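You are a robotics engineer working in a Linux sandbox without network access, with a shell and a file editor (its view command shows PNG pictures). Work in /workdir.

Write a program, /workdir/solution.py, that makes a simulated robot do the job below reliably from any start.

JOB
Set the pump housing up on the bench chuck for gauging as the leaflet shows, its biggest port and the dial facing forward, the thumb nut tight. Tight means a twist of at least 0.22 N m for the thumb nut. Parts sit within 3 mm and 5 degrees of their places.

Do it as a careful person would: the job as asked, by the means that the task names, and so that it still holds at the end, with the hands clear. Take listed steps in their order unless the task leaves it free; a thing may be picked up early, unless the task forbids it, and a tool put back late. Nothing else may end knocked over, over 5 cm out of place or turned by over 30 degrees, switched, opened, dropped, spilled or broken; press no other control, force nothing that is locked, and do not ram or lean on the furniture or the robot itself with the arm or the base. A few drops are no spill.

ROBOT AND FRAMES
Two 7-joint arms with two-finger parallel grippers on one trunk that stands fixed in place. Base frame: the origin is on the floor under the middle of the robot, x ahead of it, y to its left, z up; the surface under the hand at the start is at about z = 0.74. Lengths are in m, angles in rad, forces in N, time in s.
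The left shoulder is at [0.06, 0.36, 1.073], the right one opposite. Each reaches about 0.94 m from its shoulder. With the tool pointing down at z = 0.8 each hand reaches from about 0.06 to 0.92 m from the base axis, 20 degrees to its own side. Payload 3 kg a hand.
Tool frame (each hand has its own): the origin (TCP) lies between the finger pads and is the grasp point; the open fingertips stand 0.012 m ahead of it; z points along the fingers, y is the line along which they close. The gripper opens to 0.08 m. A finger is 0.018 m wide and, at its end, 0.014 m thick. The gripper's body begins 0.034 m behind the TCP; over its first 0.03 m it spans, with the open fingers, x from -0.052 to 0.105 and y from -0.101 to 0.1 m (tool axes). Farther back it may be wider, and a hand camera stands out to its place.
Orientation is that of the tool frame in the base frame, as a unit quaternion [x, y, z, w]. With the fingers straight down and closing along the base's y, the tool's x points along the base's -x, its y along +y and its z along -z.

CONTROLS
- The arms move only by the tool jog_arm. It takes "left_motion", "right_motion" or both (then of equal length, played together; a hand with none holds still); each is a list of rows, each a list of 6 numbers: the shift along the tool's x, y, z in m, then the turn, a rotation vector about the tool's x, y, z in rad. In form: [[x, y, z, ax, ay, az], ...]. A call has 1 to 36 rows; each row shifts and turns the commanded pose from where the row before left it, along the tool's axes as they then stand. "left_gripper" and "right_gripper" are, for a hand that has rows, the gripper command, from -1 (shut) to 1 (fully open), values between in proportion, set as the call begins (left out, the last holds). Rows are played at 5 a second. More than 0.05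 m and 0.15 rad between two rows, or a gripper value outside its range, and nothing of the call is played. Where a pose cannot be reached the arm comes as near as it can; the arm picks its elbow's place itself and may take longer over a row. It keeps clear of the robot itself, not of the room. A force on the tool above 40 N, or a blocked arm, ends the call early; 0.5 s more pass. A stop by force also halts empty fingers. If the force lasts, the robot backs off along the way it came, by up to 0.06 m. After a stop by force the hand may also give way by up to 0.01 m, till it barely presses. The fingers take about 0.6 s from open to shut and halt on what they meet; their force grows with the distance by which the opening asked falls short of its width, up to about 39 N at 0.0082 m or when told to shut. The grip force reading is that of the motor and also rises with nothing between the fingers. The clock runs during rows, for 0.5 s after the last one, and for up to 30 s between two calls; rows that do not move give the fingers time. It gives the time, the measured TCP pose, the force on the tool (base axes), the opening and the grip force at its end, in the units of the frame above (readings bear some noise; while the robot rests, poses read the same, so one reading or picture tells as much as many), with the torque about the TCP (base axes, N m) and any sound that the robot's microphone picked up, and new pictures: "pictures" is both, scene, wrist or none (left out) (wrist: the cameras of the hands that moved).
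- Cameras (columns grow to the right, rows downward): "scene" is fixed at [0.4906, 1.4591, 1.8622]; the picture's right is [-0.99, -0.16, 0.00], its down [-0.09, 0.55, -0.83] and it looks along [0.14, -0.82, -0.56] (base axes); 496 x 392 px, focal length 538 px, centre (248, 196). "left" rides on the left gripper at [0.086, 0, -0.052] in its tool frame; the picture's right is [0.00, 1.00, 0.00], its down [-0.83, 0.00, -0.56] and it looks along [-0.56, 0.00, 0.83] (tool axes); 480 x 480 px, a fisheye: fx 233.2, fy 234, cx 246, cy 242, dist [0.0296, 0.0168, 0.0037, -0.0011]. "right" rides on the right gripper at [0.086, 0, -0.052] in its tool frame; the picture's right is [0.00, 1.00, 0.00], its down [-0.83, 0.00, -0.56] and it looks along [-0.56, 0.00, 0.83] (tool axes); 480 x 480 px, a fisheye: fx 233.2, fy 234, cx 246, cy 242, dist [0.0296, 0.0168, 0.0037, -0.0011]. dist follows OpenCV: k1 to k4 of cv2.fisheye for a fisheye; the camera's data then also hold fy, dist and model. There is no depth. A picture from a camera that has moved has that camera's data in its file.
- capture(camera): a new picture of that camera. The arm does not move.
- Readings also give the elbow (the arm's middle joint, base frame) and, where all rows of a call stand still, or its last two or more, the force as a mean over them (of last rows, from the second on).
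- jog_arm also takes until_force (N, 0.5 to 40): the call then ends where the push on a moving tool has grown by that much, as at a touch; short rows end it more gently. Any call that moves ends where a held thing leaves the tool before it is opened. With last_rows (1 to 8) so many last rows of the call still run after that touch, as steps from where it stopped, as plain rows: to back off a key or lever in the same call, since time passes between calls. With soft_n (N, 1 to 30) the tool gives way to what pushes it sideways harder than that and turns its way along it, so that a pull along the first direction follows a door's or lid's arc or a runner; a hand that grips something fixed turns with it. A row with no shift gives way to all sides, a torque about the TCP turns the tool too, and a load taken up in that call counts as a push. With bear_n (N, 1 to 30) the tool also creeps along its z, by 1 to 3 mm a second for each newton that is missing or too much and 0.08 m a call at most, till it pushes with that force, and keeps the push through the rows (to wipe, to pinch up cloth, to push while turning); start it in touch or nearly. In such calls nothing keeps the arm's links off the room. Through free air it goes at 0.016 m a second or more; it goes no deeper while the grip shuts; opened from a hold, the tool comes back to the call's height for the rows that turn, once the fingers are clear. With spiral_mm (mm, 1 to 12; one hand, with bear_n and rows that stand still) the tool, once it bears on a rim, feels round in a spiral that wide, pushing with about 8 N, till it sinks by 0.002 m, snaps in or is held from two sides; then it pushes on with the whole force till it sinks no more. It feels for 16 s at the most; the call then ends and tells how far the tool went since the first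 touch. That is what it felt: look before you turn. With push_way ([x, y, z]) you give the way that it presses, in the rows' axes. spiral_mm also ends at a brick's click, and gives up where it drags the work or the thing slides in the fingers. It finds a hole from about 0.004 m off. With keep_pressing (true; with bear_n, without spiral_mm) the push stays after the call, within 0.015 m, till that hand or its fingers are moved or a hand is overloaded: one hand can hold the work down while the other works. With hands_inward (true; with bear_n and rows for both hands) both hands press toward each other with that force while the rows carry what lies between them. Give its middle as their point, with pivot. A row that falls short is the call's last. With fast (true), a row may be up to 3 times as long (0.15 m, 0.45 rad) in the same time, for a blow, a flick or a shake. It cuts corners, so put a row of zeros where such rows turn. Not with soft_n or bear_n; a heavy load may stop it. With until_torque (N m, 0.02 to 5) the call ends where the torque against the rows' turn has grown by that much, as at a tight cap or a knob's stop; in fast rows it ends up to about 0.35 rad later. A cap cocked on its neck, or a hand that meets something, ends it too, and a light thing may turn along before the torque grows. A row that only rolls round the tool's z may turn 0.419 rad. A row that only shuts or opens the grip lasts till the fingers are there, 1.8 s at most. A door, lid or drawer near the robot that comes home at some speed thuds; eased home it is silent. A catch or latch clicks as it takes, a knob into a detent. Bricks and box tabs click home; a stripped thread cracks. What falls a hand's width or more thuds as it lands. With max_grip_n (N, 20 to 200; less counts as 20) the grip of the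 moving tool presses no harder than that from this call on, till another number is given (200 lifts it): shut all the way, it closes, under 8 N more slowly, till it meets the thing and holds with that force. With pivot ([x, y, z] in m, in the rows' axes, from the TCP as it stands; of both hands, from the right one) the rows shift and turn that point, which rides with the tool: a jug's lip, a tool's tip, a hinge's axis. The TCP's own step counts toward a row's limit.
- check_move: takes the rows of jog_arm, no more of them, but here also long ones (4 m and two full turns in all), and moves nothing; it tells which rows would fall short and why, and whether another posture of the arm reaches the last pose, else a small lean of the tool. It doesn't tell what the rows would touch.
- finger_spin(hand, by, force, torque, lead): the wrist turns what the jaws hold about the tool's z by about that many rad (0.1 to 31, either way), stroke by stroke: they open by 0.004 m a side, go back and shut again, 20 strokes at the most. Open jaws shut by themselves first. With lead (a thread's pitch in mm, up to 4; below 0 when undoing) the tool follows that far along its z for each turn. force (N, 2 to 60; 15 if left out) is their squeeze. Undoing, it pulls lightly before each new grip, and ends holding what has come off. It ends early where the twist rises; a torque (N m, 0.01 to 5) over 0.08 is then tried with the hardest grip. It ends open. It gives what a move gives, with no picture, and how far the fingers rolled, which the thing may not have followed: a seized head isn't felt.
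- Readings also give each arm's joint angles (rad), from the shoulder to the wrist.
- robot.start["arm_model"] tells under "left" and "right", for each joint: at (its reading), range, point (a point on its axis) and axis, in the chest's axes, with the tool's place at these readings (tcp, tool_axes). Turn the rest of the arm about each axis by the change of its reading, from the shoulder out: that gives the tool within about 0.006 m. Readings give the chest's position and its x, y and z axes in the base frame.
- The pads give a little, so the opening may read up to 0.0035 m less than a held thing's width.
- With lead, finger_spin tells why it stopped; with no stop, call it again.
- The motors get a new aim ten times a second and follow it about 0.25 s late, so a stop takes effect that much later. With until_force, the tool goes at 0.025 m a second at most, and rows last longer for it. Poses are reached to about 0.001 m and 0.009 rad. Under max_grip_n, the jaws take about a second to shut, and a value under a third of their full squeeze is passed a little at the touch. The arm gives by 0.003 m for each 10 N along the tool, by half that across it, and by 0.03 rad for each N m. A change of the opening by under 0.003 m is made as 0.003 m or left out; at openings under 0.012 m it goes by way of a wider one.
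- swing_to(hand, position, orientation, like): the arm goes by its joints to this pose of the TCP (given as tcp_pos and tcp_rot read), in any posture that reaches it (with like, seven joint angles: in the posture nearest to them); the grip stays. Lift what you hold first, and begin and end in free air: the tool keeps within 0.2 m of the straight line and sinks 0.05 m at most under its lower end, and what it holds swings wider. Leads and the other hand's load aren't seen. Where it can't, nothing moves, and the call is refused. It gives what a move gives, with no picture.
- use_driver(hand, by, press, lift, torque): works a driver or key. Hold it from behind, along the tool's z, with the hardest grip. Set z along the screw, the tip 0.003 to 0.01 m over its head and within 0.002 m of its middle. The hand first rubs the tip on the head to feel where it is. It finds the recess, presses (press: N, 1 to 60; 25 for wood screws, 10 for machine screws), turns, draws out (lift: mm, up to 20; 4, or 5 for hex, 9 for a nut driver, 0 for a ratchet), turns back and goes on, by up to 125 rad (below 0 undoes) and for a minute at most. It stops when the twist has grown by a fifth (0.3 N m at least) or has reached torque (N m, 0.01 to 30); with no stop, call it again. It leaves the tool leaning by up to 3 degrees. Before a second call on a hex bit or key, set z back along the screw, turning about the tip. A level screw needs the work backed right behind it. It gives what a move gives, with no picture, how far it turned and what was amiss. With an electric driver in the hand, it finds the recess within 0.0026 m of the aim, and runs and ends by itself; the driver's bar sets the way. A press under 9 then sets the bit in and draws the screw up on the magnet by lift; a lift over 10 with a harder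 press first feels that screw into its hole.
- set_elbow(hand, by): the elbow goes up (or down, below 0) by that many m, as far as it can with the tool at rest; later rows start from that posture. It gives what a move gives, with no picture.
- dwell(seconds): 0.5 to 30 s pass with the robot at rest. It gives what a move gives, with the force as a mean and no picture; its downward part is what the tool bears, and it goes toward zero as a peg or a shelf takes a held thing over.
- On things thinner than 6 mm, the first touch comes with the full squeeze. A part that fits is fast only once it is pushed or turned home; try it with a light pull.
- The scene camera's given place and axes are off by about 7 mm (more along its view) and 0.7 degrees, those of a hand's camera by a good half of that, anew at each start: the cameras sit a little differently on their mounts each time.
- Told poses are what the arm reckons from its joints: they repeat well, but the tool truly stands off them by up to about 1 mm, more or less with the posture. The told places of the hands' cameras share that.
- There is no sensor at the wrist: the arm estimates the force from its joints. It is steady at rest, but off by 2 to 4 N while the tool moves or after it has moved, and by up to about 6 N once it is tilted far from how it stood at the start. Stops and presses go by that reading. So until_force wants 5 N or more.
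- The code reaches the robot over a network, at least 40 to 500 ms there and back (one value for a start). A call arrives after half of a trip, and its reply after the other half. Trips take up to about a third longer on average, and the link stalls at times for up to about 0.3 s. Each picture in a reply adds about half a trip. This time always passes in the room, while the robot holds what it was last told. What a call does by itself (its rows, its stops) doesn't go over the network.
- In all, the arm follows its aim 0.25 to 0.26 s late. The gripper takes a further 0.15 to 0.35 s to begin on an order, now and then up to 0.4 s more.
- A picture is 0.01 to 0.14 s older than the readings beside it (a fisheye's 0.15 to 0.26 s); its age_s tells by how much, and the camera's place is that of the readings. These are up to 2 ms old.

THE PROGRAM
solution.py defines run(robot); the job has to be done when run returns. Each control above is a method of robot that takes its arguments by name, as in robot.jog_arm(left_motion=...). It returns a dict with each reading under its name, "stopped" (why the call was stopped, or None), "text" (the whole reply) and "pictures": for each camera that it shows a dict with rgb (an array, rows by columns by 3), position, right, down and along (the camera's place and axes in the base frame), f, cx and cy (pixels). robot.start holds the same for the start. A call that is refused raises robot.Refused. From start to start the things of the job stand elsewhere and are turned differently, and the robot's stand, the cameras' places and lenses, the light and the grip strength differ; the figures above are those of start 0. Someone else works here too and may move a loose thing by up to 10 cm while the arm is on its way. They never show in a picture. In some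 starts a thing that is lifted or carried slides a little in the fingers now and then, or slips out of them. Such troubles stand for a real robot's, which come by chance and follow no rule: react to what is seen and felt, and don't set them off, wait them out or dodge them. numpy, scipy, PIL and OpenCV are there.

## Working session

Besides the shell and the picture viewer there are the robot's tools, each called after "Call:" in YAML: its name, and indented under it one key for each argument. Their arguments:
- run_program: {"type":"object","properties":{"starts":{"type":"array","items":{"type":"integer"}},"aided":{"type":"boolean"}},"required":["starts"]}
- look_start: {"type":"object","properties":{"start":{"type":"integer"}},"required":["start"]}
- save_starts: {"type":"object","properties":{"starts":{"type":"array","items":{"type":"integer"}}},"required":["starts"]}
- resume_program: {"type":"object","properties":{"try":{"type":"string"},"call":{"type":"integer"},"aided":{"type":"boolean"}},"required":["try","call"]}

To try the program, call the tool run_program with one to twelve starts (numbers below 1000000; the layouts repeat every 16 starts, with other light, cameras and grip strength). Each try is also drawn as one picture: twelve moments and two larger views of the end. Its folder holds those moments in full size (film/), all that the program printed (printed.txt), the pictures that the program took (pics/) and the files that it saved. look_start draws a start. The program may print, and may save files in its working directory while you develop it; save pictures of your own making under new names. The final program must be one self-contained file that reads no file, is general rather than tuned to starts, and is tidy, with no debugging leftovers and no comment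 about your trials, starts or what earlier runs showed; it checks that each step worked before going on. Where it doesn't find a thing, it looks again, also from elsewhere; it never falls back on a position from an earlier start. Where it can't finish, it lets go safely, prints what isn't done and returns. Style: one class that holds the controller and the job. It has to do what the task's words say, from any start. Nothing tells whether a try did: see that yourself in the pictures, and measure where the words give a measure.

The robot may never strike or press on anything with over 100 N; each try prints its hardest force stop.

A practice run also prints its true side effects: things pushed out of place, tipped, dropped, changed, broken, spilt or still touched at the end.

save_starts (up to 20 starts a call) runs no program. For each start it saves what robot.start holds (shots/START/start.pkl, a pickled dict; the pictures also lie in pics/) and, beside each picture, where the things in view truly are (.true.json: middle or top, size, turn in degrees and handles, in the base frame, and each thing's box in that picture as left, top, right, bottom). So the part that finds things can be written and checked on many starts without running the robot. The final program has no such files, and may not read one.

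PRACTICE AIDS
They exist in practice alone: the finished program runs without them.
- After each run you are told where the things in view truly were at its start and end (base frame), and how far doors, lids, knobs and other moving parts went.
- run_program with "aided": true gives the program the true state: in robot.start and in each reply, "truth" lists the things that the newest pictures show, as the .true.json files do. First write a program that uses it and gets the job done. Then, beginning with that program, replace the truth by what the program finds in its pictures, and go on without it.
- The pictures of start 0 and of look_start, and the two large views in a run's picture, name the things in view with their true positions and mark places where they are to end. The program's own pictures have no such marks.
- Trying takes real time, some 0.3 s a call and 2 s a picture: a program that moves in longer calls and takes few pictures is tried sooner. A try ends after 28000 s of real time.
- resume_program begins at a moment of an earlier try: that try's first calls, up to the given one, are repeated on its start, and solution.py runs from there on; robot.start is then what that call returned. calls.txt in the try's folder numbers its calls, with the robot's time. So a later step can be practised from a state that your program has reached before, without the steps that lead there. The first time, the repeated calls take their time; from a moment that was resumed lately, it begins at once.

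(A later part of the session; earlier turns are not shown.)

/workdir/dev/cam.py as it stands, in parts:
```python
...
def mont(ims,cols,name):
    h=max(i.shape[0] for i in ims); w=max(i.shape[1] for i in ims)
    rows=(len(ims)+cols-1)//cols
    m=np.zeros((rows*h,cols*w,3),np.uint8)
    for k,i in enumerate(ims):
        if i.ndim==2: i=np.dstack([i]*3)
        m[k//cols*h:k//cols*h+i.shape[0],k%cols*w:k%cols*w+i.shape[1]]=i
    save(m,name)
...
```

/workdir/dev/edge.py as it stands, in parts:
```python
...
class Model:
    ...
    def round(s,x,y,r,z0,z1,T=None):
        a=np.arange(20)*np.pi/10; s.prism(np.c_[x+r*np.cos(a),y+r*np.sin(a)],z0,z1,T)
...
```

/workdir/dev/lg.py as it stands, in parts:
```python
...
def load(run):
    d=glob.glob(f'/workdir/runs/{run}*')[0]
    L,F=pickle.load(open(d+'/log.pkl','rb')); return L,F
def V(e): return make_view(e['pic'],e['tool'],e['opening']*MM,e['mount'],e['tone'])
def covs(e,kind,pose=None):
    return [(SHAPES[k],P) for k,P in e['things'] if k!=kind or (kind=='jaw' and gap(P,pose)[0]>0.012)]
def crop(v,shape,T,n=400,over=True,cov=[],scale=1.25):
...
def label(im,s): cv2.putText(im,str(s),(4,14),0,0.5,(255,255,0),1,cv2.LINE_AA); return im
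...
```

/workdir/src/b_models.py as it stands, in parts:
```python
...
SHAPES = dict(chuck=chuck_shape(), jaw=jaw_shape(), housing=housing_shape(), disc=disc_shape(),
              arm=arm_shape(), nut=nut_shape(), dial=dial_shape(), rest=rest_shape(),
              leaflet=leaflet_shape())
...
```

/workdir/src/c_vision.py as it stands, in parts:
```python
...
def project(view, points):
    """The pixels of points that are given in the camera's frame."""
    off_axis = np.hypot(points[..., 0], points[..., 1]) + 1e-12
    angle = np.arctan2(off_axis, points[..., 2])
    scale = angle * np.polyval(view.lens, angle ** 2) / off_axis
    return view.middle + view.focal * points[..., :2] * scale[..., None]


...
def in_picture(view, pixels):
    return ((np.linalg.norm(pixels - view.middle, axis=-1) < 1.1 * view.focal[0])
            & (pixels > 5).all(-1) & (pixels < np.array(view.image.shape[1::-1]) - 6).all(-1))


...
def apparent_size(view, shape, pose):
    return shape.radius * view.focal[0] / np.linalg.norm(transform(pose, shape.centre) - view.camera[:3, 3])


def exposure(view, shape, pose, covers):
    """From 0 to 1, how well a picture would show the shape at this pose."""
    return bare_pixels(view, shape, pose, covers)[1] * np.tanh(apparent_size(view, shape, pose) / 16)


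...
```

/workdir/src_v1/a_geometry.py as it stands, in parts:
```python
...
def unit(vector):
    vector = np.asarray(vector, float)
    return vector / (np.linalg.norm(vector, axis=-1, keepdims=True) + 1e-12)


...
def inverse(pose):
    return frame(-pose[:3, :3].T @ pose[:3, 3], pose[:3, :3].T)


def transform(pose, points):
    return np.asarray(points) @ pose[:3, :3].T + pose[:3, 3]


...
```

```bash
cd /workdir; sed -n 441,870p src/e_job.py; cat src/z_dev.py
```

```text
                                for view in views] + [score]), pose) for score, pose in distinct(shape, found, 5)]
            score, thing.pose = max(agreed, key=lambda entry: entry[0], default=(0, None))
            thing.found = score > PRESENT
            log(kind, score, show(thing.pose))  # DEV

    def calibrate(self):
        """Finds the camera's true mount and the chuck's pose from views of it from several sides."""
        chuck = self.the('chuck')
        target = transform(chuck.pose, Z * CHUCK_TOP * MM)
        views = [self.look_at(target, 0.2, heading, lean)
                 for heading, lean in ((-60, 15), (0, -15), (50, 20), (100, -15), (150, 25), (190, 0))]
        views = [view for view in views if view]
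        if len(views) < 3:
            return False
        covers = self.covers(chuck)
        seen = [inverse(view.camera) @ fit([view], chuck.shape, chuck.pose, (10, 10, 10, 1, 1, 1), covers,
                                           ((14, 5),) + ROUGH + FINE) for view in views]

        def arrange(numbers):
            return [view.tool @ MOUNT @ twist(numbers[:6]) for view in views], chuck.pose @ twist(numbers[6:])

        def disagreement(numbers):
            cameras, pose = arrange(numbers)
            errors = [inverse(pose) @ camera @ sighting for camera, sighting in zip(cameras, seen)]
            misses = [np.r_[error[:3, 3], 0.1 * turn_vector(error)] for error in errors]
            return np.concatenate(misses + [0.02 * numbers]) / MM

        rough = least_squares(disagreement, np.zeros(12), loss='soft_l1').x
        numbers = rough + adjust(views, chuck.shape, lambda step: arrange(rough + step),
                                 np.repeat((0.003, 0.01) * 2, 3), covers, FINE)
        pose = arrange(numbers)[1]
        score = np.median([likeness(view, chuck.shape, pose, covers) for view in views])
        log('calibrated', self.hand, len(views), numbers[:6] * 1e3, show(pose), score)  # DEV
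        if score > 0.6:
            self.mount[self.hand] = MOUNT @ twist(numbers[:6])
            chuck.pose = self.datum[self.hand] = pose
            self.bench = pose[2, 3]
        return score > 0.6

    def get_bearings(self):
        """Finds the chuck, calibrates both cameras on it and looks over the bench for the parts."""
        self.learn_bench_tone()
        views = [self.view_of(hand, self.robot.start['pictures'][hand]) for hand in HANDS]
        self.find_fixtures(views)
        overviews = []
        for hand in HANDS[::-1]:
            self.use(hand)
            side = np.sign(self.shoulder[hand][1])
            for x, y in ((0.6, 0.1), (0.68, 0.25), (0.52, 0), (0.66, 0)):
                if self.the('chuck').found and self.calibrate():
                    break
                self.views = []
                self.travel(frame((x, side * y, self.bench + 0.38), axes_along(-Z, Y)))
                self.find_fixtures([self.look()])
            require(hand in self.datum, 'the chuck was not found')
            place = self.the('chuck').pose[:3, 3] + (-0.04, side * 0.24, 0)
            self.look_at(place, 0.3, 70, 20)
            overviews += [(self.views[-1], place), (self.views[1], self.the('chuck').pose[:3, 3])]
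        for thing in self.things[1:]:
            found = [(1, thing.pose)] if thing.found else [
                entry for view, place in overviews for entry in self.suggest(thing, view, place, 0.32)]
            thing.found = False
            self.accept(thing, self.best_lead(thing, found))
        self.locate_missing()
        # The bench reaches at least as far as the things that stand on it.
        sides = ConvexHull([thing.pose[:2, 3] for thing in self.things if thing.found]).equations
        grid = self.the('chuck').pose[:2, 3] + np.mgrid[-0.3:0.11:0.04, -0.48:0.49:0.04].reshape(2, -1).T
        self.spots = grid[(grid @ sides[:, :2].T + sides[:, 2]).max(1) < 0.02]

    # ------------------------------------------------------------ choosing how to hold a part

    def pose_cost(self, hand, thing, grasp, pose, rise, limit=np.inf, slack=0.0):
        """What it costs to have the part in this grasp at a pose and to raise it from there."""
        tool = pose @ grasp.pose
        cost = 1.5 * (1 + tool[2, 2])
        if cost >= limit or tool[2, 2] > -0.15:
            return np.inf
        raised = shifted(tool, Z * rise * MM)
        cost += self.strain(hand, tool) + self.strain(hand, raised)
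        if cost >= limit:
            return np.inf
        obstacles = self.covers(thing)
        backed = tool @ frame(Z * -0.025)
        if any(self.finger_room(at, grasp.opening, obstacles) < 0.0015 - slack for at in (tool, backed)):
            return np.inf
        body = min(self.hand_room(hand, at, obstacles) for at in (tool, backed, raised))
        return np.inf if body < 0.004 - slack else cost + max(0, 0.018 - body) * 60

    def plan(self, things, grasps, goals, rise):
        """The best hand, part and grasp that serve both where the part lies and at a goal, or None."""
        options = []
        for hand in HANDS:
            for thing in things:
                side = np.sign(self.shoulder[hand][1])
                crossing = max(0, side * (self.the('chuck').pose - thing.pose)[1, 3])
                for grasp in grasps:
                    eye = unit(grasp.pose[:3, :3] @ MOUNT[:3, 3])
                    base = grasp.cost + 0.8 * (1 - eye[2]) + 0.2 * (hand != self.hand) + 4 * crossing
                    options.append((base + 1.5 * (1 + (thing.pose @ grasp.pose)[2, 2]), base, hand, thing, grasp))
        best, lowest = None, np.inf
        for least, base, hand, thing, grasp in sorted(options, key=lambda option: option[0]):
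            if least >= lowest:
                break
            if min((goal @ grasp.pose)[2, 2] for goal in goals) > -0.15:
                continue
            first = base + self.pose_cost(hand, thing, grasp, thing.pose, 30, lowest - base)
            for goal in goals if first < lowest else ():
                cost = first + self.pose_cost(hand, thing, grasp, goal, rise, lowest - first)
                if cost < lowest:
                    best, lowest = SimpleNamespace(hand=hand, thing=thing, grasp=grasp, cost=cost, goal=goal), cost
        return best

    def layings(self, thing):
        """Lists of poses in which to lay a part aside, those nearest to upright first."""
        others = [transform(pose, shape.skin)[:, :2] for shape, pose in self.covers(thing)]
        clear = np.array([min(np.linalg.norm(points - spot, axis=1).min() for points in others)
                          for spot in self.spots])
        merit = np.minimum(clear, 0.13) - 0.1 * np.linalg.norm(self.spots - thing.pose[:2, 3], axis=1)
        spots = []
        for index in np.argsort(-merit):
            apart = all(np.linalg.norm(self.spots[index] - spot) > 0.07 for spot in spots)
            if apart and clear[index] > thing.shape.radius + 0.01 and merit[index] > merit.max() - 0.035:
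                spots.append(self.spots[index])
        groups = {}
        for up in UPS[thing.kind]:
            if thing.kind == 'dial' and up[2] == 1:
                places = [rest.pose[:2, 3] for rest in self.every('rest') if rest.found]
            else:
                places = spots[:3]
            as_now = np.dot(unit(up), thing.pose[2, :3]) > 0.9
            groups.setdefault((-round(up[2]), as_now), []).extend(
                shifted(pose, (*place, 0)) for place in places
                for pose in lying(thing.kind, up, self.bench, range(0, 360, 30)))
        return [groups[rank] for rank in sorted(groups) if groups[rank]]

    def scheme(self, things, detours):
        """The first step of a way to seat one of the parts after laying it down so many times."""
        kind = things[0].kind
        if detours == 0:
            return self.plan(things, GRASPS[kind], self.seats(kind), ENTRY[kind] + 10)
        for thing in things:
            start = thing.pose
            for goals in self.layings(thing):
                plans = []
                for _ in range(6):
                    plan = goals and self.plan([thing], GRASPS[kind] + TURNING_GRASPS[kind], goals, 20)
                    if not plan:
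                        break
                    thing.pose = plan.goal
                    onward = self.scheme([thing], detours - 1)
                    thing.pose = start
                    if onward:
                        plan.cost += onward.cost
                        plans.append(plan)
                        if onward.cost < 1.2 or detours > 1:
                            break
                    goals = [goal for goal in goals if gap(goal, plan.goal)[1] > 0.1]
                if plans:
                    return min(plans, key=lambda plan: plan.cost)
        return None

    def choose(self, kind):
        """A plan for a part of this kind, and whether it leads straight to the seat."""
        things = [thing for thing in self.every(kind) if not thing.seated and thing.found]
        require(things, f'a {NAMES[kind]} was not found')
        for detours in range(3):
            plan = self.scheme(things, detours)
            if plan:
                return plan, detours == 0
        raise RuntimeError(f'the fingers cannot get at the {NAMES[kind]}')

    def best_goal(self, goals, rise):
        """The goal that best suits the part as it is now held, or None."""
        grasp = SimpleNamespace(pose=inverse(self.hold.grip), opening=self.hold.opening)
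        costs = [self.pose_cost(self.hand, self.load, grasp, goal, rise, slack=0.002)
                 + 0.1 * gap(goal, self.load.pose)[1] for goal in goals]
        return goals[np.argmin(costs)] if min(costs) < np.inf else None

    # ------------------------------------------------------------ handling a part

    def grip(self, plan):
        """Comes down to a part, checking on the way that it is still there, and closes on it."""
        thing, grasp = plan.thing, plan.grasp
        self.use(plan.hand)
        self.set_opening(grasp.opening)
        self.views = self.views[-2:]
        planned = thing.pose
        before = self.drawn_in(planned @ grasp.pose @ frame(Z * -0.045))
        above = self.drawn_in(shifted(before, Z * max(0, self.bench + OVER_PARTS - before[2, 3])))
        for stop in [above, before][int(gap(above, before)[0] < 0.02):]:
            require(self.travel(stop), f'the hand did not get to the {thing.name}')
            view = self.look()
            covers = self.covers(thing)
            if self.stands_flat(thing):
                thing.pose = fit([view], thing.shape, thing.pose, FLAT, covers, ROUGH + FINE)
            else:
                thing.pose = fit(self.views, thing.shape, thing.pose, FREE, covers, ROUGH + FINE)
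            score = likeness(view, thing.shape, fit([view], thing.shape, thing.pose, KNOWN, covers), covers)
            note_fit(view, thing, score)  # DEV
            log(' approach', round(score, 2), show(thing.pose), versus(self, thing.kind, thing.pose))  # DEV
            if score < ABSENT:
                self.lose(thing, fallen=False)
            known = sum(other.found for other in self.things)
            self.review(view, thing)
            require(thing.found and gap(thing.pose, planned)[0] < 0.008
                    and known == sum(other.found for other in self.things), 'something has been moved')
        goal = thing.pose @ grasp.pose
        self.glide(goal @ frame(Z * -0.025), until_force=8) and self.glide(goal, until_force=8)
        if gap(self.tool(), goal)[0] < 0.003:
            self.set_opening(0)
            log(' gripped', self.opening(), self.state[self.hand + '_grip_force'], off(self.tool(), goal))  # DEV
            if abs(self.opening() - grasp.width) < 4.5:
                grip = inverse(self.tool()) @ thing.pose
                self.load = thing
                self.hold = SimpleNamespace(grip=grip, settled=grip, width=self.opening(), opening=grasp.opening,
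                                            likeness=score)
                return
        self.shunned.append((self.hand, goal))
        self.back_off(grasp.opening)
        raise RuntimeError(f'the fingers did not close on the {thing.name}')

    def back_off(self, opening):
        self.load = None
        self.views = []
        self.set_opening(opening)
        self.glide(self.drawn_in(self.tool() @ frame(Z * -0.045)))

    def check_load(self, view):
        """Finds how the part now sits in the fingers; tells whether it could be made out."""
        thing, hold = self.load, self.hold
        covers = self.covers(thing)

        def trial(grip, spread):
            pose = fit([view], thing.shape, view.tool @ grip, spread, covers, ROUGH + FINE, view.tool)
            return likeness(view, thing.shape, pose, covers), inverse(view.tool) @ pose

        score, grip = trial(hold.settled, GRIPPED)
        for enough, drops, tips in ((np.inf, [0], [0]), (0.85 * hold.likeness, (-4, 4, 10), range(-20, 21, 10)),
                                    (PRESENT, (0, 8, 16), range(-105, 106, 15))):
            if score < enough:
                slides = [frame(view.tool[2, :3] * -drop * MM, turn(Y * tip * DEGREE)) for drop in drops for tip in tips]
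                other = max((trial(slide @ hold.settled, SLID) for slide in slides), key=lambda entry: entry[0])
                if other[0] > score + 0.07:
                    log('   slid', round(score, 2), '->', round(other[0], 2), off(other[1], hold.settled))  # DEV
                    score, grip = other
        if score > ABSENT:
            if np.max(np.divide(gap(grip, hold.settled), (0.003, 0.05))) > 1:
                hold.settled = grip
            hold.grip = grip
            thing.pose = view.tool @ grip
        note_fit(view, thing, score)  # DEV
        log('  held', round(score, 2), off(grip, hold.settled), self.opening())  # DEV
        return score > ABSENT

    def lift(self):
        thing = self.load
        rise = 55 if thing.kind in ('dial', 'disc') and self.leeway(self.tool()) < -0.003 else 25
        require(self.glide(shifted(self.tool(), Z * rise * MM)), f'the {thing.name} did not come free')
        view = self.look()
        self.review(view)
        self.check_load(view)

    def line_up(self, goals, carrier, rise):
        """Brings the held part just over the best goal, as a picture shows the two; gives that
        goal, or None if the part is not held in a way that suits any."""
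        thing = self.load
        planned = carrier and carrier.pose
        goal = self.best_goal(goals, rise + 8)
        if goal is None or not self.travel(shifted(goal, Z * (rise + 8) * MM) @ inverse(self.hold.grip)):
            return None
        for _ in range(5):
            view = self.look()
            if not self.check_load(view) or self.best_goal([goal], rise) is None:
                return None
            aim = goal
            if carrier:
                sighted = fit([view], carrier.shape, planned, KNOWN[:5] + (0.5 if carrier.kind == 'chuck' else 2,),
                              self.covers(carrier))
                score = likeness(view, carrier.shape, sighted, self.covers(carrier))
                log('    base', carrier.kind, round(score, 2), off(sighted, planned))  # DEV
                if score > ABSENT:
                    aim = frame(transform(sighted @ inverse(planned), goal[:3, 3]), goal[:3, :3])
            hover = shifted(aim, Z * rise * MM)
            distance, angle = gap(thing.pose, hover)
            log('  hover', off(thing.pose, hover))  # DEV
            if distance > 0.012 or angle > 0.1:
                self.travel(hover @ inverse(self.hold.grip))
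            elif distance > 0.0006 or angle > 0.01:
                self.glide(hover @ inverse(self.hold.grip))
            if distance < 0.002 and angle < 0.025:
                break
        return aim

    def insert(self, goals, carrier):
        """Lines the held part up with a seat and presses it home; tells whether it went."""
        thing = self.load
        short = NUT_THREAD * (thing.kind == 'nut')
        for attempt in range(4):
            seat = self.line_up(goals, carrier, ENTRY[thing.kind] + 4)
            if seat is None:
                continue
            self.glide(shifted(seat, Z * (short - 3) * MM) @ inverse(self.hold.grip), until_force=8)
            log('  down', off(thing.pose, seat), self.state[self.hand + '_ft_force'])  # DEV
            down = (-self.tool()[2, :3]).tolist()
            for feeling in ({}, dict(spiral_mm=4 + attempt), {}):
                self.jog([STILL] * 6, bear_n=10, push_way=down, **feeling)
                log('  press', feeling, off(thing.pose, seat), self.state[self.hand + '_ft_force'])  # DEV
                if not feeling and (thing.pose - seat)[2, 3] / MM < short + 3.5:
                    return True
            self.glide(shifted(self.tool(), Z * ((seat - thing.pose)[2, 3] + (ENTRY[thing.kind] + 8) * MM)))
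        return False

    def tighten(self):
        """Spins the nut down till the wrist feels the twist that makes it tight."""
        nut = self.load
        self.load = None
        for torque in NUT_TORQUES:
            self.note(self.robot.finger_spin(hand=self.hand, by=31, force=20, torque=torque, lead=1.25))
            log('  spin', self.state['fingers rolled'], self.state[self.hand + '_tcp_pos'], self.state['t'])  # DEV
            if self.state['stopped']:
                break
        self.nut_tight = 'rose to the torque' in (self.state['stopped'] or '')
        nut.pose = self.misfit(nut, self.seats('nut'))[0]

    def release(self, thing):
        """Lets go, backs off and sees where the part has come to rest."""
        self.back_off(max(self.hold.opening, self.opening()))
        self.look()
        lead = self.weigh(thing, thing.pose, FREE)
        log('  released', round(lead.best, 2), show(lead.pose))  # DEV
        if lead.best > ABSENT + 0.1:
            thing.pose = lead.pose
            self.judge(thing)
        if not thing.seated:
            self.lose(thing, fallen=True)

    def set_aside(self, *planned):
        """Puts the held part down in a free place: as planned, or as upright as the grasp allows."""
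        thing = self.load
        for goals in [[goal] for goal in planned] + self.layings(thing):
            if thing.kind == 'dial' and goals[0][2, 2] > 0.9:
                if self.best_goal(goals, ENTRY['dial']) is not None and self.insert(goals, self.the('rest')):
                    break
            elif self.line_up(goals, None, 10) is not None:
                break
        self.put_down()
        self.release(thing)

    def put_down(self):
        """Lowers the held part till something bears it."""
        self.glide(shifted(self.tool(), Z * (self.bench - self.tool()[2, 3])), until_force=7)

    def handle(self, kind):
        """One attempt to fit a part of this kind."""
        plan, direct = self.choose(kind)
        thing = plan.thing
        log('PLAN', kind, plan.hand, direct, round(plan.cost, 2), 'pick', show(thing.pose @ plan.grasp.pose, True), 'place', show(plan.goal @ plan.grasp.pose, True), 't', self.state['t'])  # DEV
        self.grip(plan)
        if not self.on_thread(thing):
            self.lift()
            if not direct:
                return self.set_aside(plan.goal)
            if not self.insert(self.seats(kind), self.the(CARRIER[kind])):
                return self.set_aside()
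        if kind == 'nut':
            self.tighten()
        return self.release(thing)

    # ------------------------------------------------------------ the job

    def fit_parts(self):
        """Fits the parts in the leaflet's order, starting a step anew whenever it goes wrong."""
        attempts = dict.fromkeys(ORDER, 0)
        while True:
            kind = self.next_kind()
            try:
                if self.load:
                    self.set_aside()
                self.locate_missing()
                kind = self.next_kind()
                if kind is None:
                    return
                self.handle(kind)
            except (RuntimeError, self.robot.Refused) as trouble:
                print(f'Setback: {trouble}.')
                log('SETBACK', trouble, 't', self.state['t'])  # DEV
            attempts[kind] += 1
            require(attempts[kind] < 8 + 2 * ORDER.count(kind), f'the {NAMES[kind]} could not be fitted')

    def inspect(self):
        """Looks at the finished set-up from two sides and names what is out of place."""
        self.views = []
        for heading in (-35, 45):
            self.look_at(self.the('housing').pose[:3, 3] + Z * 0.1, 0.22, heading, -15)
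        for kind in ORDER[3:]:
            thing = self.the(kind)
            lead = self.weigh(thing, thing.pose, KNOWN[:3] + (1, 1, 3))
            if lead.score > ABSENT:
                thing.pose = lead.pose
                _, offset, angle = self.misfit(thing, self.seats(kind))
                log('inspect', kind, round(lead.score, 2), offset, round(angle, 1))  # DEV
                thing.seated = np.linalg.norm(offset) < 3 and angle < 5

    def stand_clear(self):
        if self.load:
            self.put_down()
            self.back_off(self.hold.opening)
        self.park()

    def work(self):
        for steps in ((self.get_bearings, self.fit_parts, self.inspect), (self.stand_clear,)):
            try:
                for step in steps:
                    step()
            except (RuntimeError, self.robot.Refused) as trouble:
                print(f'Stopped: {trouble}.')
        undone = [thing.name for thing in self.things if thing.kind in ORDER and not thing.seated]
        print('Not in place: ' + ', '.join(undone) + '.' if undone else 'The set-up is complete.')


def run(robot):
    GaugingSetUp(robot).work()


# ================================================================ development aids
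import pickle as _pickle, time as _time, traceback as _tb
np.set_printoptions(suppress=True, precision=2, linewidth=250, legacy='1.25')
_LOG = []; _FITS = []; _TRUTH = {}; _T0 = _time.time(); _OUT = []
def log(*a):
    s = ' '.join(str(round(x, 3) if isinstance(x, float) else x) for x in a); _OUT.append(s)
    with open('log.txt', 'a') as f: f.write(s + '\n')
def _yaw(T): return np.degrees(np.arctan2(T[1, 0], T[0, 0]))
def show(T, tool=False):
    if T is None: return 'None'
    if tool: return '(%.3f %.3f %.3f cam %.0f z[%.2f %.2f])' % (*T[:3, 3], _yaw(T), T[0, 2], T[1, 2])
    return '(%.1f %.1f %.1f yaw %.1f up[%.1f %.1f %.2f])' % (*T[:3, 3] * 1e3, _yaw(T), *np.degrees(T[:2, 2]), T[2, 2])
def off(A, B):
    return '[%.2f %.2f %.2f | %.1f %.1f %.1f]' % (*(A[:3, 3] - B[:3, 3]) * 1e3, *np.degrees(turn_vector(A[:3, :3] @ B[:3, :3].T)))
def versus(job, kind, T):
    c = transform(T, SHAPES[kind].centre)
    ts = [t for t in _TRUTH.get('t') or [] if t['name'] == NAMES.get(kind, 'gauge rest')]
    if not ts: return ''
    t = min(ts, key=lambda t: np.linalg.norm(t['centre'] - c))
    return 'truth %s yaw %s tilt %s d %s' % (t['centre'], t['yaw'], t['tilt'], ((c - t['centre']) * 1e3).round(1))
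def note_view(job, hand, view):
    view.number = len(_LOG)
    _LOG.append(dict(hand=hand, tool=view.tool, mount=job.mount[hand], opening=job.opening(), tone=job.bench_tone[hand], t=job.state['t'],
        pic=_TRUTH['pic'], truth=_TRUTH.get('t'), things=[(t.kind, t.pose.copy()) for t in job.things if t.found], call=_TRUTH.get('n', 0)))
    log('      view', view.number, 'call', _TRUTH.get('n', 0))
def note_fit(view, thing, score):
    _FITS.append((getattr(view, 'number', -1), thing.kind, thing.pose.copy(), score))
class _Spy:
    def __init__(s, r): s._r = r; s.start = r.start; s.Refused = r.Refused
    def __getattr__(s, name):
        f = getattr(s._r, name)
        def g(**k):
            r = f(**k); _TRUTH['n'] = _TRUTH.get('n', 0) + 1
            if r.get('truth'): _TRUTH['t'] = r['truth']
            if name == 'capture': _TRUTH['pic'] = r['pictures'][k['camera']]
            for key in r:
                if 'sound' in key or 'hear' in key: log('   SOUND', key, r[key])
            with open('replies.txt', 'a') as o: o.write('%d %s %s\n%s\n\n' % (_TRUTH['n'], name, {a: (len(b) if 'motion' in a else b) for a, b in k.items()}, r['text']))
            return r
        return g
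_run = run
def run(robot):
    try:
        _run(_Spy(robot))
    except Exception:
        log(_tb.format_exc()); print('CRASH', _tb.format_exc()[-300:])
    finally:
        _pickle.dump((_LOG, _FITS), open('log.pkl', 'wb'))
        print('real s', round(_time.time() - _T0), 'cpu', round(_time.process_time()), 'views', len(_LOG))
```

```bash
cd /workdir; cat dev/lg.py dev/ed.py dev/build.py dev/cam.py; cat dev/t3.py; ls dev runs
```

```text
from t3 import *
from cam import mont,bright,save
def load(run):
    d=glob.glob(f'/workdir/runs/{run}*')[0]
    L,F=pickle.load(open(d+'/log.pkl','rb')); return L,F
def V(e): return make_view(e['pic'],e['tool'],e['opening']*MM,e['mount'],e['tone'])
def covs(e,kind,pose=None):
    return [(SHAPES[k],P) for k,P in e['things'] if k!=kind or (kind=='jaw' and gap(P,pose)[0]>0.012)]
def crop(v,shape,T,n=400,over=True,cov=[],scale=1.25):
    c=transform(T,shape.centre); eye=v.camera[:3,3]; ax=axes_along(c-eye,v.camera[:3,1])
    half=scale*shape.radius/np.linalg.norm(c-eye); t=((np.arange(n)+.5)/n*2-1)*half
    d=t[None,:,None]*ax[:,0]+t[:,None,None]*ax[:,1]+ax[:,2]
    im=np.ascontiguousarray(bright(np.clip(sample(v.image,project(v,d@v.camera[:3,:3])),0,255)))
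    if over:
        P,seen=edge_places(shape,inverse(T)[:3,:3]@eye+inverse(T)[:3,3]); W=transform(T,P[seen]); W=W[~covered(v,W,cov)]
        q=(W-eye)@ax; q=(q[:,:2]/q[:,2:]/half+1)*n/2-.5
        for p in q: cv2.circle(im,tuple((p*16).astype(int)),22,(255,0,255) if shape.colour!='red' else (0,255,255),-1,cv2.LINE_AA,4)
    return im
def label(im,s): cv2.putText(im,str(s),(4,14),0,0.5,(255,255,0),1,cv2.LINE_AA); return im
def sheet(run,kind,pick=None,n=330,cols=4,name='a',over=True):
    L,F=load(run); ims=[]
    fs=[f for f in F if f[1]==kind]
    for i,(k,_,T,sc) in enumerate(fs):
        if pick and i not in pick: continue
        ims.append(label(crop(V(L[k]),SHAPES[kind],T,n,over,covs(L[k],kind,T)),f'{i} v{k} {sc:.2f}'))
    mont(ims,cols,name)
if __name__=='__main__':
    sheet(sys.argv[1],sys.argv[2],eval(sys.argv[3]) if len(sys.argv)>3 else None)
def edit(name, *pairs):
    p=f'/workdir/src/{name}.py'; s=open(p).read()
    for old,new in zip(pairs[::2],pairs[1::2]):
        if isinstance(old,tuple):
            assert s.count(old[0])==1,(old[0],s.count(old[0])); i=s.index(old[0]); j=s.index(old[1],i); s=s[:i]+new+s[j:]
        else:
            assert s.count(old)==1,(old,s.count(old)); s=s.replace(old,new)
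    open(p,'w').write(s)
import sys,glob,re
parts=sorted(glob.glob('/workdir/src/[a-y]_*.py'))
s=''.join(open(p).read() for p in parts)
if 'final' in sys.argv: s=''.join(l for l in s.splitlines(True) if not l.rstrip().endswith('# DEV'))
else: s+=open('/workdir/src/z_dev.py').read()
for p in sys.argv[1:]:
    if p.endswith('.py'): s+=open(p).read()
open('/workdir/solution.py','w').write(s); compile(s,'solution','exec'); print(len(s.splitlines()),'lines')
import numpy as np, json, pickle, cv2
from PIL import Image
class Cam:
    def __init__(s, d):
        s.d=d
        s.p=np.array(d['position'],float)
        R=np.array([d['right'],d['down'],d['along']],float).T
        u,_,v=np.linalg.svd(R); s.R=u@v
        s.fx=d['f']; s.fy=d.get('fy',d['f']); s.cx=d['cx']; s.cy=d['cy']
        s.k=d.get('dist'); s.fish=d.get('model')=='fisheye'
        s.rgb=d.get('rgb')
    def proj(s,P):
        q=(np.asarray(P,float)-s.p)@s.R
        if not s.fish:
            return np.stack([s.cx+s.fx*q[...,0]/q[...,2], s.cy+s.fy*q[...,1]/q[...,2]],-1)
        r=np.hypot(q[...,0],q[...,1])+1e-12
        t=np.arctan2(r,q[...,2]); t2=t*t; k=s.k
        td=t*(1+t2*(k[0]+t2*(k[1]+t2*(k[2]+t2*k[3]))))
        return np.stack([s.cx+s.fx*td*q[...,0]/r, s.cy+s.fy*td*q[...,1]/r],-1)
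    def ray(s,uv):
        uv=np.asarray(uv,float)
        x=(uv[...,0]-s.cx)/s.fx; y=(uv[...,1]-s.cy)/s.fy
        if not s.fish:
            d=np.stack([x,y,np.ones_like(x)],-1)
        else:
            td=np.hypot(x,y)+1e-12; t=td.copy(); k=s.k
            for _ in range(12):
                t2=t*t
                f=t*(1+t2*(k[0]+t2*(k[1]+t2*(k[2]+t2*k[3]))))-td
                g=1+t2*(3*k[0]+t2*(5*k[1]+t2*(7*k[2]+t2*9*k[3])))
                t=t-f/g
            d=np.stack([np.sin(t)*x/td,np.sin(t)*y/td,np.cos(t)],-1)
        d=d/np.linalg.norm(d,axis=-1,keepdims=True)
        return d@s.R.T
    def atz(s,uv,z):
        d=s.ray(uv); return s.p+d*((z-s.p[2])/d[...,2])[...,None]
def load(path):
    d=json.load(open(path+'.json')); d['rgb']=np.array(Image.open(path+'.png').convert('RGB')); return Cam(d)
def tri(obs):
    A=np.zeros((3,3)); b=np.zeros(3)
    for c,uv in obs:
        d=c.ray(uv); M=np.eye(3)-np.outer(d,d); A+=M; b+=M@c.p
    P=np.linalg.solve(A,b)
    return P,[np.round(c.proj(P)-uv,1).tolist() for c,uv in obs]
def plane_view(c,origin,ux,uy,w,h,res,interp=cv2.INTER_CUBIC):
    i,j=np.meshgrid(np.arange(w),np.arange(h))
    P=np.asarray(origin)+(i[...,None]-w/2)*res*np.asarray(ux)+(j[...,None]-h/2)*res*np.asarray(uy)
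    uv=c.proj(P).astype(np.float32)
    return cv2.remap(c.rgb,uv[...,0],uv[...,1],interp)
def top(c,x,y,z,size,res):
    n=int(size/res)
    return plane_view(c,[x,y,z],[0,-1,0],[-1,0,0],n,n,res)
def save(a,name): Image.fromarray(a).save('/workdir/pics/'+name+'.png')
import glob
def pics(run,h=''):
    d=glob.glob(f'/workdir/runs/{run:03d}_*')[0]
    return [load(f[:-4]) for f in sorted(glob.glob(d+f'/pics/*{h}.png'))]
def mont(ims,cols,name):
    h=max(i.shape[0] for i in ims); w=max(i.shape[1] for i in ims)
    rows=(len(ims)+cols-1)//cols
    m=np.zeros((rows*h,cols*w,3),np.uint8)
    for k,i in enumerate(ims):
        if i.ndim==2: i=np.dstack([i]*3)
        m[k//cols*h:k//cols*h+i.shape[0],k%cols*w:k%cols*w+i.shape[1]]=i
    save(m,name)
def persp(c,P,size,n=500,gain=None):
    P=np.array(P,float); a=P-c.p; a/=np.linalg.norm(a)
    up=np.array([0,0,1.]) if abs(a[2])<0.97 else np.array([1.,0,0])
    r=np.cross(a,up); r/=np.linalg.norm(r); d=np.cross(a,r)
    im=plane_view(c,P,r,d,n,n,size/n)
    return im
def bright(im,q=99.5):
    return np.clip(255*(im/np.percentile(im,q))**0.75,0,255).astype(np.uint8)
def logs(run):
    d=glob.glob(f'/workdir/runs/{run:03d}_*')[0]
    return pickle.load(open(d+'/log.pkl','rb'))
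# offline: fixtures from start pictures + planner feasibility on truth
import sys,time,pickle,json,glob
exec(''.join(open(p).read() for p in sorted(glob.glob('/workdir/src/[a-y]_*.py'))))
np.set_printoptions(suppress=True,precision=3,linewidth=200)
OUT=[]
def log(*a): OUT.append(' '.join(str(round(x,2) if isinstance(x,float) else x) for x in a))
def _yaw(T): return np.degrees(np.arctan2(T[1,0],T[0,0]))
def show(T,tool=False):
    if T is None: return 'None'
    if tool: return '(%.2f %.2f cam %.0f z[%.2f %.2f])'%(*T[:2,3],_yaw(T),T[0,2],T[1,2])
    return '(%.0f %.0f %.0f yaw %.0f)'%(*T[:3,3]*1e3,_yaw(T))
def job_for(s):
    d=pickle.load(open(f'/workdir/shots/{s}/start.pkl','rb'))
    return GaugingSetUp(SimpleNamespace(start=d))
def truth_of(s):
    T={}
    for c in ('scene','left','right'):
        for t in json.load(open(f'/workdir/shots/{s}/pics/000_{c}.true.json'))['things']: T[(t['name'],*t['centre'])]=t
    return list(T.values())
OFF={'jaw':180,'housing':102.2,'disc':0,'arm':180,'dial':90,'nut':0,'rest':90}
def set_truth(job,s):
    job.the('chuck').pose=level(0.76,0.02,0.74)
    for t in truth_of(s):
        k=[k for k,n in NAMES.items() if n==t['name']]
        if not k or k[0] not in OFF: continue
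        k=k[0]; th=[x for x in job.every(k) if not x.found]
        if not th: continue
        P=lying(k,Z,0.74,[t['yaw']+OFF[k]])[0]; c=transform(P,SHAPES[k].centre)
        th[0].pose=shifted(P,(t['centre']-c)*(1,1,0)); th[0].found=True
    r=job.the('rest'); d=job.the('dial').pose
    r.pose=frame((*d[:2,3],0.74),d[:3,:3]); r.found=True
    sides = ConvexHull([thing.pose[:2, 3] for thing in job.things if thing.found]).equations
    grid = job.the('chuck').pose[:2, 3] + np.mgrid[-0.3:0.11:0.04, -0.48:0.49:0.04].reshape(2, -1).T
    job.spots = grid[(grid @ sides[:, :2].T + sides[:, 2]).max(1) < 0.02]
if __name__=='__main__':
  for s in range(int(sys.argv[1]),int(sys.argv[2])):
    job=job_for(s); job.learn_bench_tone(); OUT.clear(); t0=time.time()
    job.find_fixtures([job.view_of(h,job.robot.start['pictures'][h]) for h in HANDS])
    line_=' '.join(OUT)
    if len(sys.argv)>3:
        set_truth(job,s)
        for kind in ORDER:
            try:
                plan,direct=job.choose(kind)
            except RuntimeError as e:
                line_+=f' | {kind} FAIL'; break
            job.hand=plan.hand; th=plan.thing
            line_+=f' | {kind[:3]} {plan.hand[0]} {plan.cost:.1f}'+('' if direct else ' INDIRECT')
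            th.pose=plan.goal if direct else job.seats(kind)[0]; th.seated=True
    print(s,line_,'%.0fs'%(time.time()-t0),flush=True)
dev:
base.py
build.py
cam.py
col.py
e1.py
e2.py
e3.py
e4.py
e5.py
ed.py
edge.py
found0.pkl
found16.pkl
g1.py
g2.py
g3.py
g4.py
g5.py
g6.py
lg.py
o1.txt
o2.txt
par.pkl
par2.pkl
t1.py
t2.py
t3.py
t4.py

runs:
002_start0
003_start6
004_start8
005_start13
006_start13
008_start8
009_start8
010_start8
011_start8
012_start12
012_start7
```

```bash
cd /workdir/dev; python3 - <<'E'
from lg import *
ims=[]
for run in ('012_start7','012_start12'):
    L,F=load(run)
    for i,(k,kind,T,sc) in enumerate(F):
        if kind=='disc' and apparent_size(V(L[k]),SHAPES['disc'],T)>55:
            print(run,i,k,round(sc,2),round(apparent_size(V(L[k]),SHAPES['disc'],T)))
            ims.append(label(crop(V(L[k]),SHAPES['disc'],T,400,True,covs(L[k],kind,T),scale=0.9),f'{i} v{k} {sc:.2f}'))
mont(ims[:12],4,'a')
E
cat e5.py | head -60
```

```text
012_start7 40 46 0.87 61
012_start7 49 50 0.86 61
012_start7 52 51 0.81 77
012_start7 57 52 0.59 100
012_start7 58 53 0.69 101
012_start7 59 54 0.66 99
012_start7 60 55 0.6 100
012_start7 61 56 0.58 99
012_start7 62 57 0.71 101
012_start12 45 58 0.85 59
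012_start12 48 59 0.8 74
012_start12 53 60 0.5 94
012_start12 54 61 0.7 96
012_start12 55 62 0.68 96
import time
def run(robot):
    b=B(robot)
    print(robot.start['arm_model'])
    P=np.array([0.55,0.12,1.0])
    b.move('left',P,DOWN)
    p,R=b.look_pose(P+[0,0,0.07],[0,0.97,-0.2],0.30,[-1,0,0])
    print(p,R)
    b.move('right',p,R,settle=3)
    for yaw in (0,-90,-170,90):
        b.move('left',P,tool(yaw/2)); b.move('left',P,tool(yaw),settle=3); b.shot('right','side'); b.move('left',P,tool(yaw/2))
    b.move('left',P,DOWN)
    for yaw in (0,-60):
        b.move('left',P+[0,0,0.07],Rx(-1.45)@tool(yaw),settle=3); b.shot('right','front')
    b.move('left',P,DOWN)
    r=robot.check_move(left_motion=[[0,0,0,0,0,1.5],[0,0,0,0,0,1.5],[0,0,0,0,0,1.5]]); print(r)
    r=robot.check_move(left_motion=[[0,0,0,0,0,-1.5],[0,0,0,0,0,-1.5]]); print(r)
    r=robot.check_move(left_motion=[[-0.2,0,0,0,0,0],[-0.2,0,0,0,0,0]]); print(r)
    r=robot.check_move(left_motion=[[-0.1,0,0,0,0,0]]); print(r)
    b.dump()
```

View /workdir/pics/a.png

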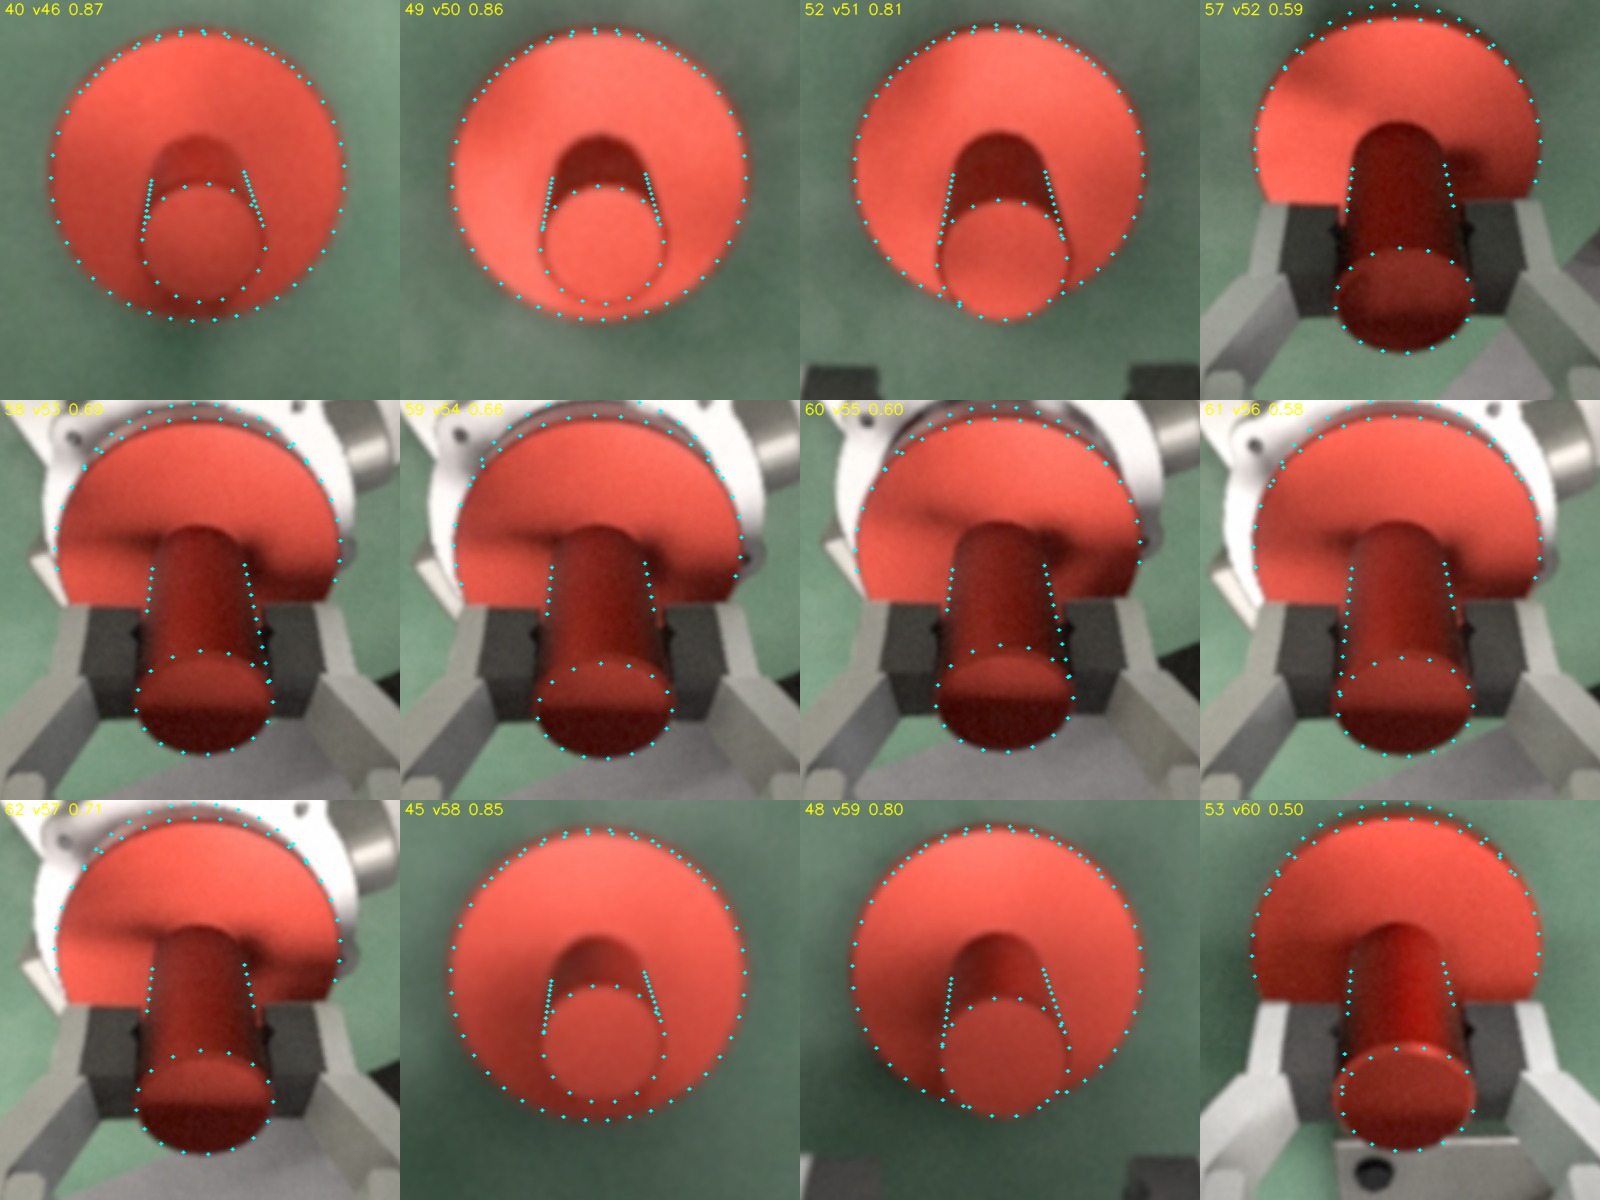

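```bash
cd /workdir/dev; python3 - <<'E'
from lg import *
import glob
ims=[]
for run in ('012_start7','012_start12','011_start8'):
    L,F=load(run)
    seen=set()
    for k,e in enumerate(L):
        for kind,T in e['things']:
            if kind=='disc':
                v=V(e); c=transform(T,SHAPES['disc'].centre); d=unit(v.camera[:3,3]-c)
                px=project(v,transform(inverse(v.camera),c[None]))
                if in_picture(v,px).all() and d[2]<0.8 and apparent_size(v,SHAPES['disc'],T)>30 and T[2,3]<0.75 and exposure(v,SHAPES['disc'],T,covs(e,kind,T))>0.7:
                    ims.append((apparent_size(v,SHAPES['disc'],T)*(1-d[2]),label(crop(v,SHAPES['disc'],T,400,False,scale=1.0),f'{run} v{k}')))
ims.sort(key=lambda x:-x[0]); print(len(ims))
mont([i for _,i in ims[:8]],4,'a')
E
sed -n 1,80p g6.py
```

```text
from g5 import *
def port(m,p,k,tag):
    a=p['a'+k]; R=turn(0,0,a)@turn(0,np.pi/2,0); c=np.array([p['d'+k]*np.cos(a),p['d'+k]*np.sin(a),p['z'+k]])
    m.circle(c,p['o'+k],20,0,tag+'o',T=R); m.circle(c,p['i'+k],14,0,tag+'i',T=R)
    m.round(0,0,p['o'+k],-0.02,0,frame(c,R))
def hous(p):
    m=housing(p); h=p['h']
    m.circle([0,0,p['fz']],p['fh'],20,0,'floorhole'); m.circle([0,0,p['fz']],p['fr'],30,0,'floor')
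    for k in range(24):
        R=turn(0,0,k*np.pi/12)[:2,:2]; m.prism(rect(0.0372,0.046,-0.0062,0.0062)@R.T,0,h)
    m.round(0,0,0.04,0,p['fz'])
    port(m,p,'P','big'); port(m,p,'Q','sec')
    return m
g=dict(h=0.088,ri=0.037,ro=0.047,hr=0.002,fz=0.02,fh=0.0175,fr=0.036,aP=np.pi,dP=0.063,zP=0.056,oP=0.017,iP=0.0115,aQ=np.radians(-101),dQ=0.061,zQ=0.06,oQ=0.015,iQ=0.0105)
for k,a in enumerate((-164.8,-132.6,-67.5,22.8,107.4)): g[f'a{k}']=np.radians(a); g[f'r{k}']=0.0447
p=dict(par); p.update(g); add6(p,'O',(0.7694,0.3703,0.74,0,0,np.radians(-3.75)))
def it(q):
    m=hous(q); return [(V[i],cam(V[i],q),m,six(q,'O'),V[i].tool) for i in range(23,33)]
bundle(p,{'Ox':.01,'Oy':.01,'Oz':.01,**{k:.01 for k in 'fz fh fr dP zP dQ zQ'.split()},'aQ':.1},it,[(9,3),(8,3),(6,2),(5,2)])
its,ms=bundle(p,{'Ox':.01,'Oy':.01,'Oz':.01,'Oa':.01,'Ob':.01,**{k:(.05 if k[0]=='a' else .003) for k in g if k!='h'}},it,[(5,2),(4,1),(3,1),(3,.7),(2.5,.5)])
tagstats(ms); print({k:round(np.degrees(p[k]),1) for k in g if k[0]=='a'})
mont([overlay(i[0],[m],size=470) for i,m in zip(its,ms)],4,'a')Traceback (most recent call last):
  File "<stdin>", line 5, in <module>
  File "/workdir/dev/lg.py", line 5, in load
    L,F=pickle.load(open(d+'/log.pkl','rb')); return L,F
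                    ~~~~^^^^^^^^^^^^^^^^^^^
FileNotFoundError: [Errno 2] No such file or directory: '/workdir/runs/011_start8/log.pkl'
```

View /workdir/pics/a.png

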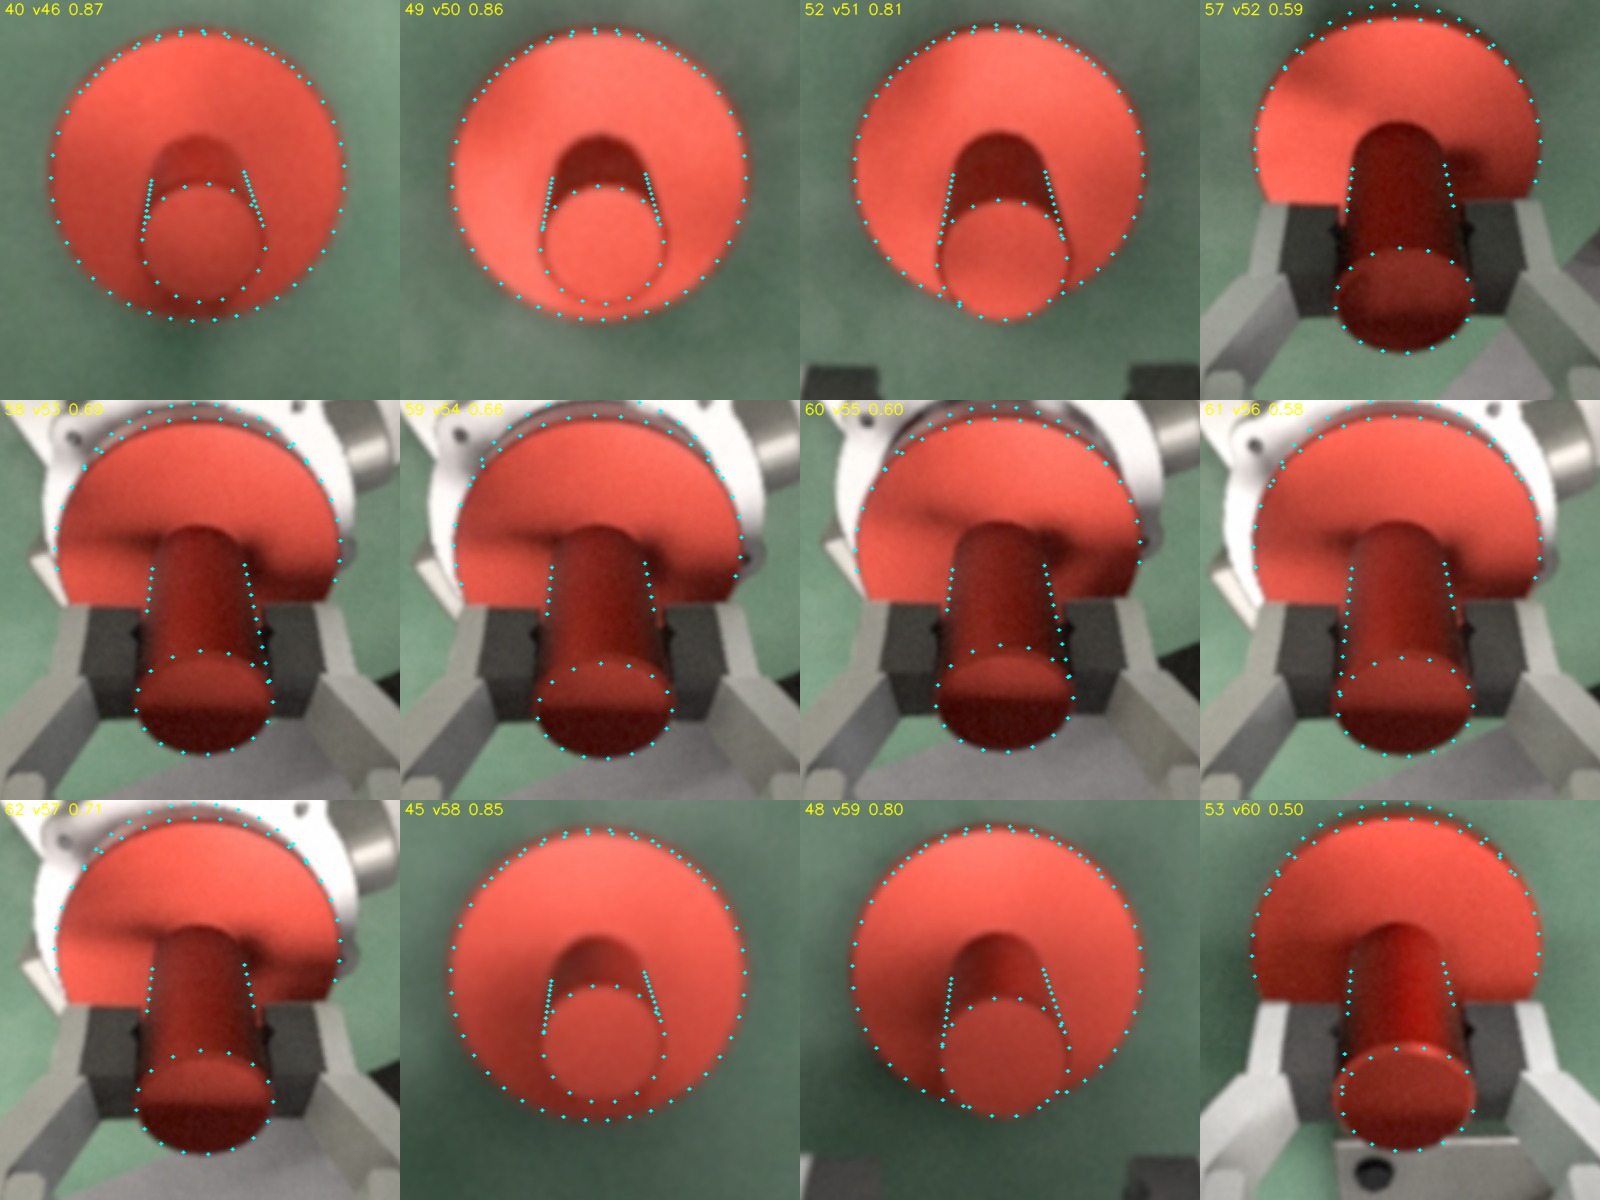

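```bash
cd /workdir/dev; cat > sv.py <<'E'
from lg import *
def side_views(kind,runs,maxup=0.8,minsize=30,cond=lambda T:T[2,3]<0.75,n=8,over=False,scale=1.0,shape=None):
    ims=[]; sh=shape or SHAPES[kind]
    for run in runs:
        L,F=load(run)
        for k,e in enumerate(L):
            for kd,T in e['things']:
                if kd==kind and cond(T):
                    v=V(e); c=transform(T,sh.centre); d=unit(v.camera[:3,3]-c)
                    px=project(v,transform(inverse(v.camera),c[None]))
                    if in_picture(v,px).all() and d[2]<maxup and apparent_size(v,sh,T)>minsize and exposure(v,sh,T,covs(e,kind,T))>0.7:
                        ims.append((apparent_size(v,sh,T)*(1-d[2]),label(crop(v,sh,T,400,over,scale=scale),f'{run} v{k}')))
    ims.sort(key=lambda x:-x[0]); print(len(ims))
    return [i for _,i in ims[:n]]
E
python3 -c "
from sv import *
R=('012_start7','012_start12')
mont(side_views('disc',R,n=4)+side_views('nut',R,n=4,minsize=12)+side_views('dial',R,cond=lambda T:True,n=4,scale=0.9),4,'a')"
```

```text
16
21
18
```

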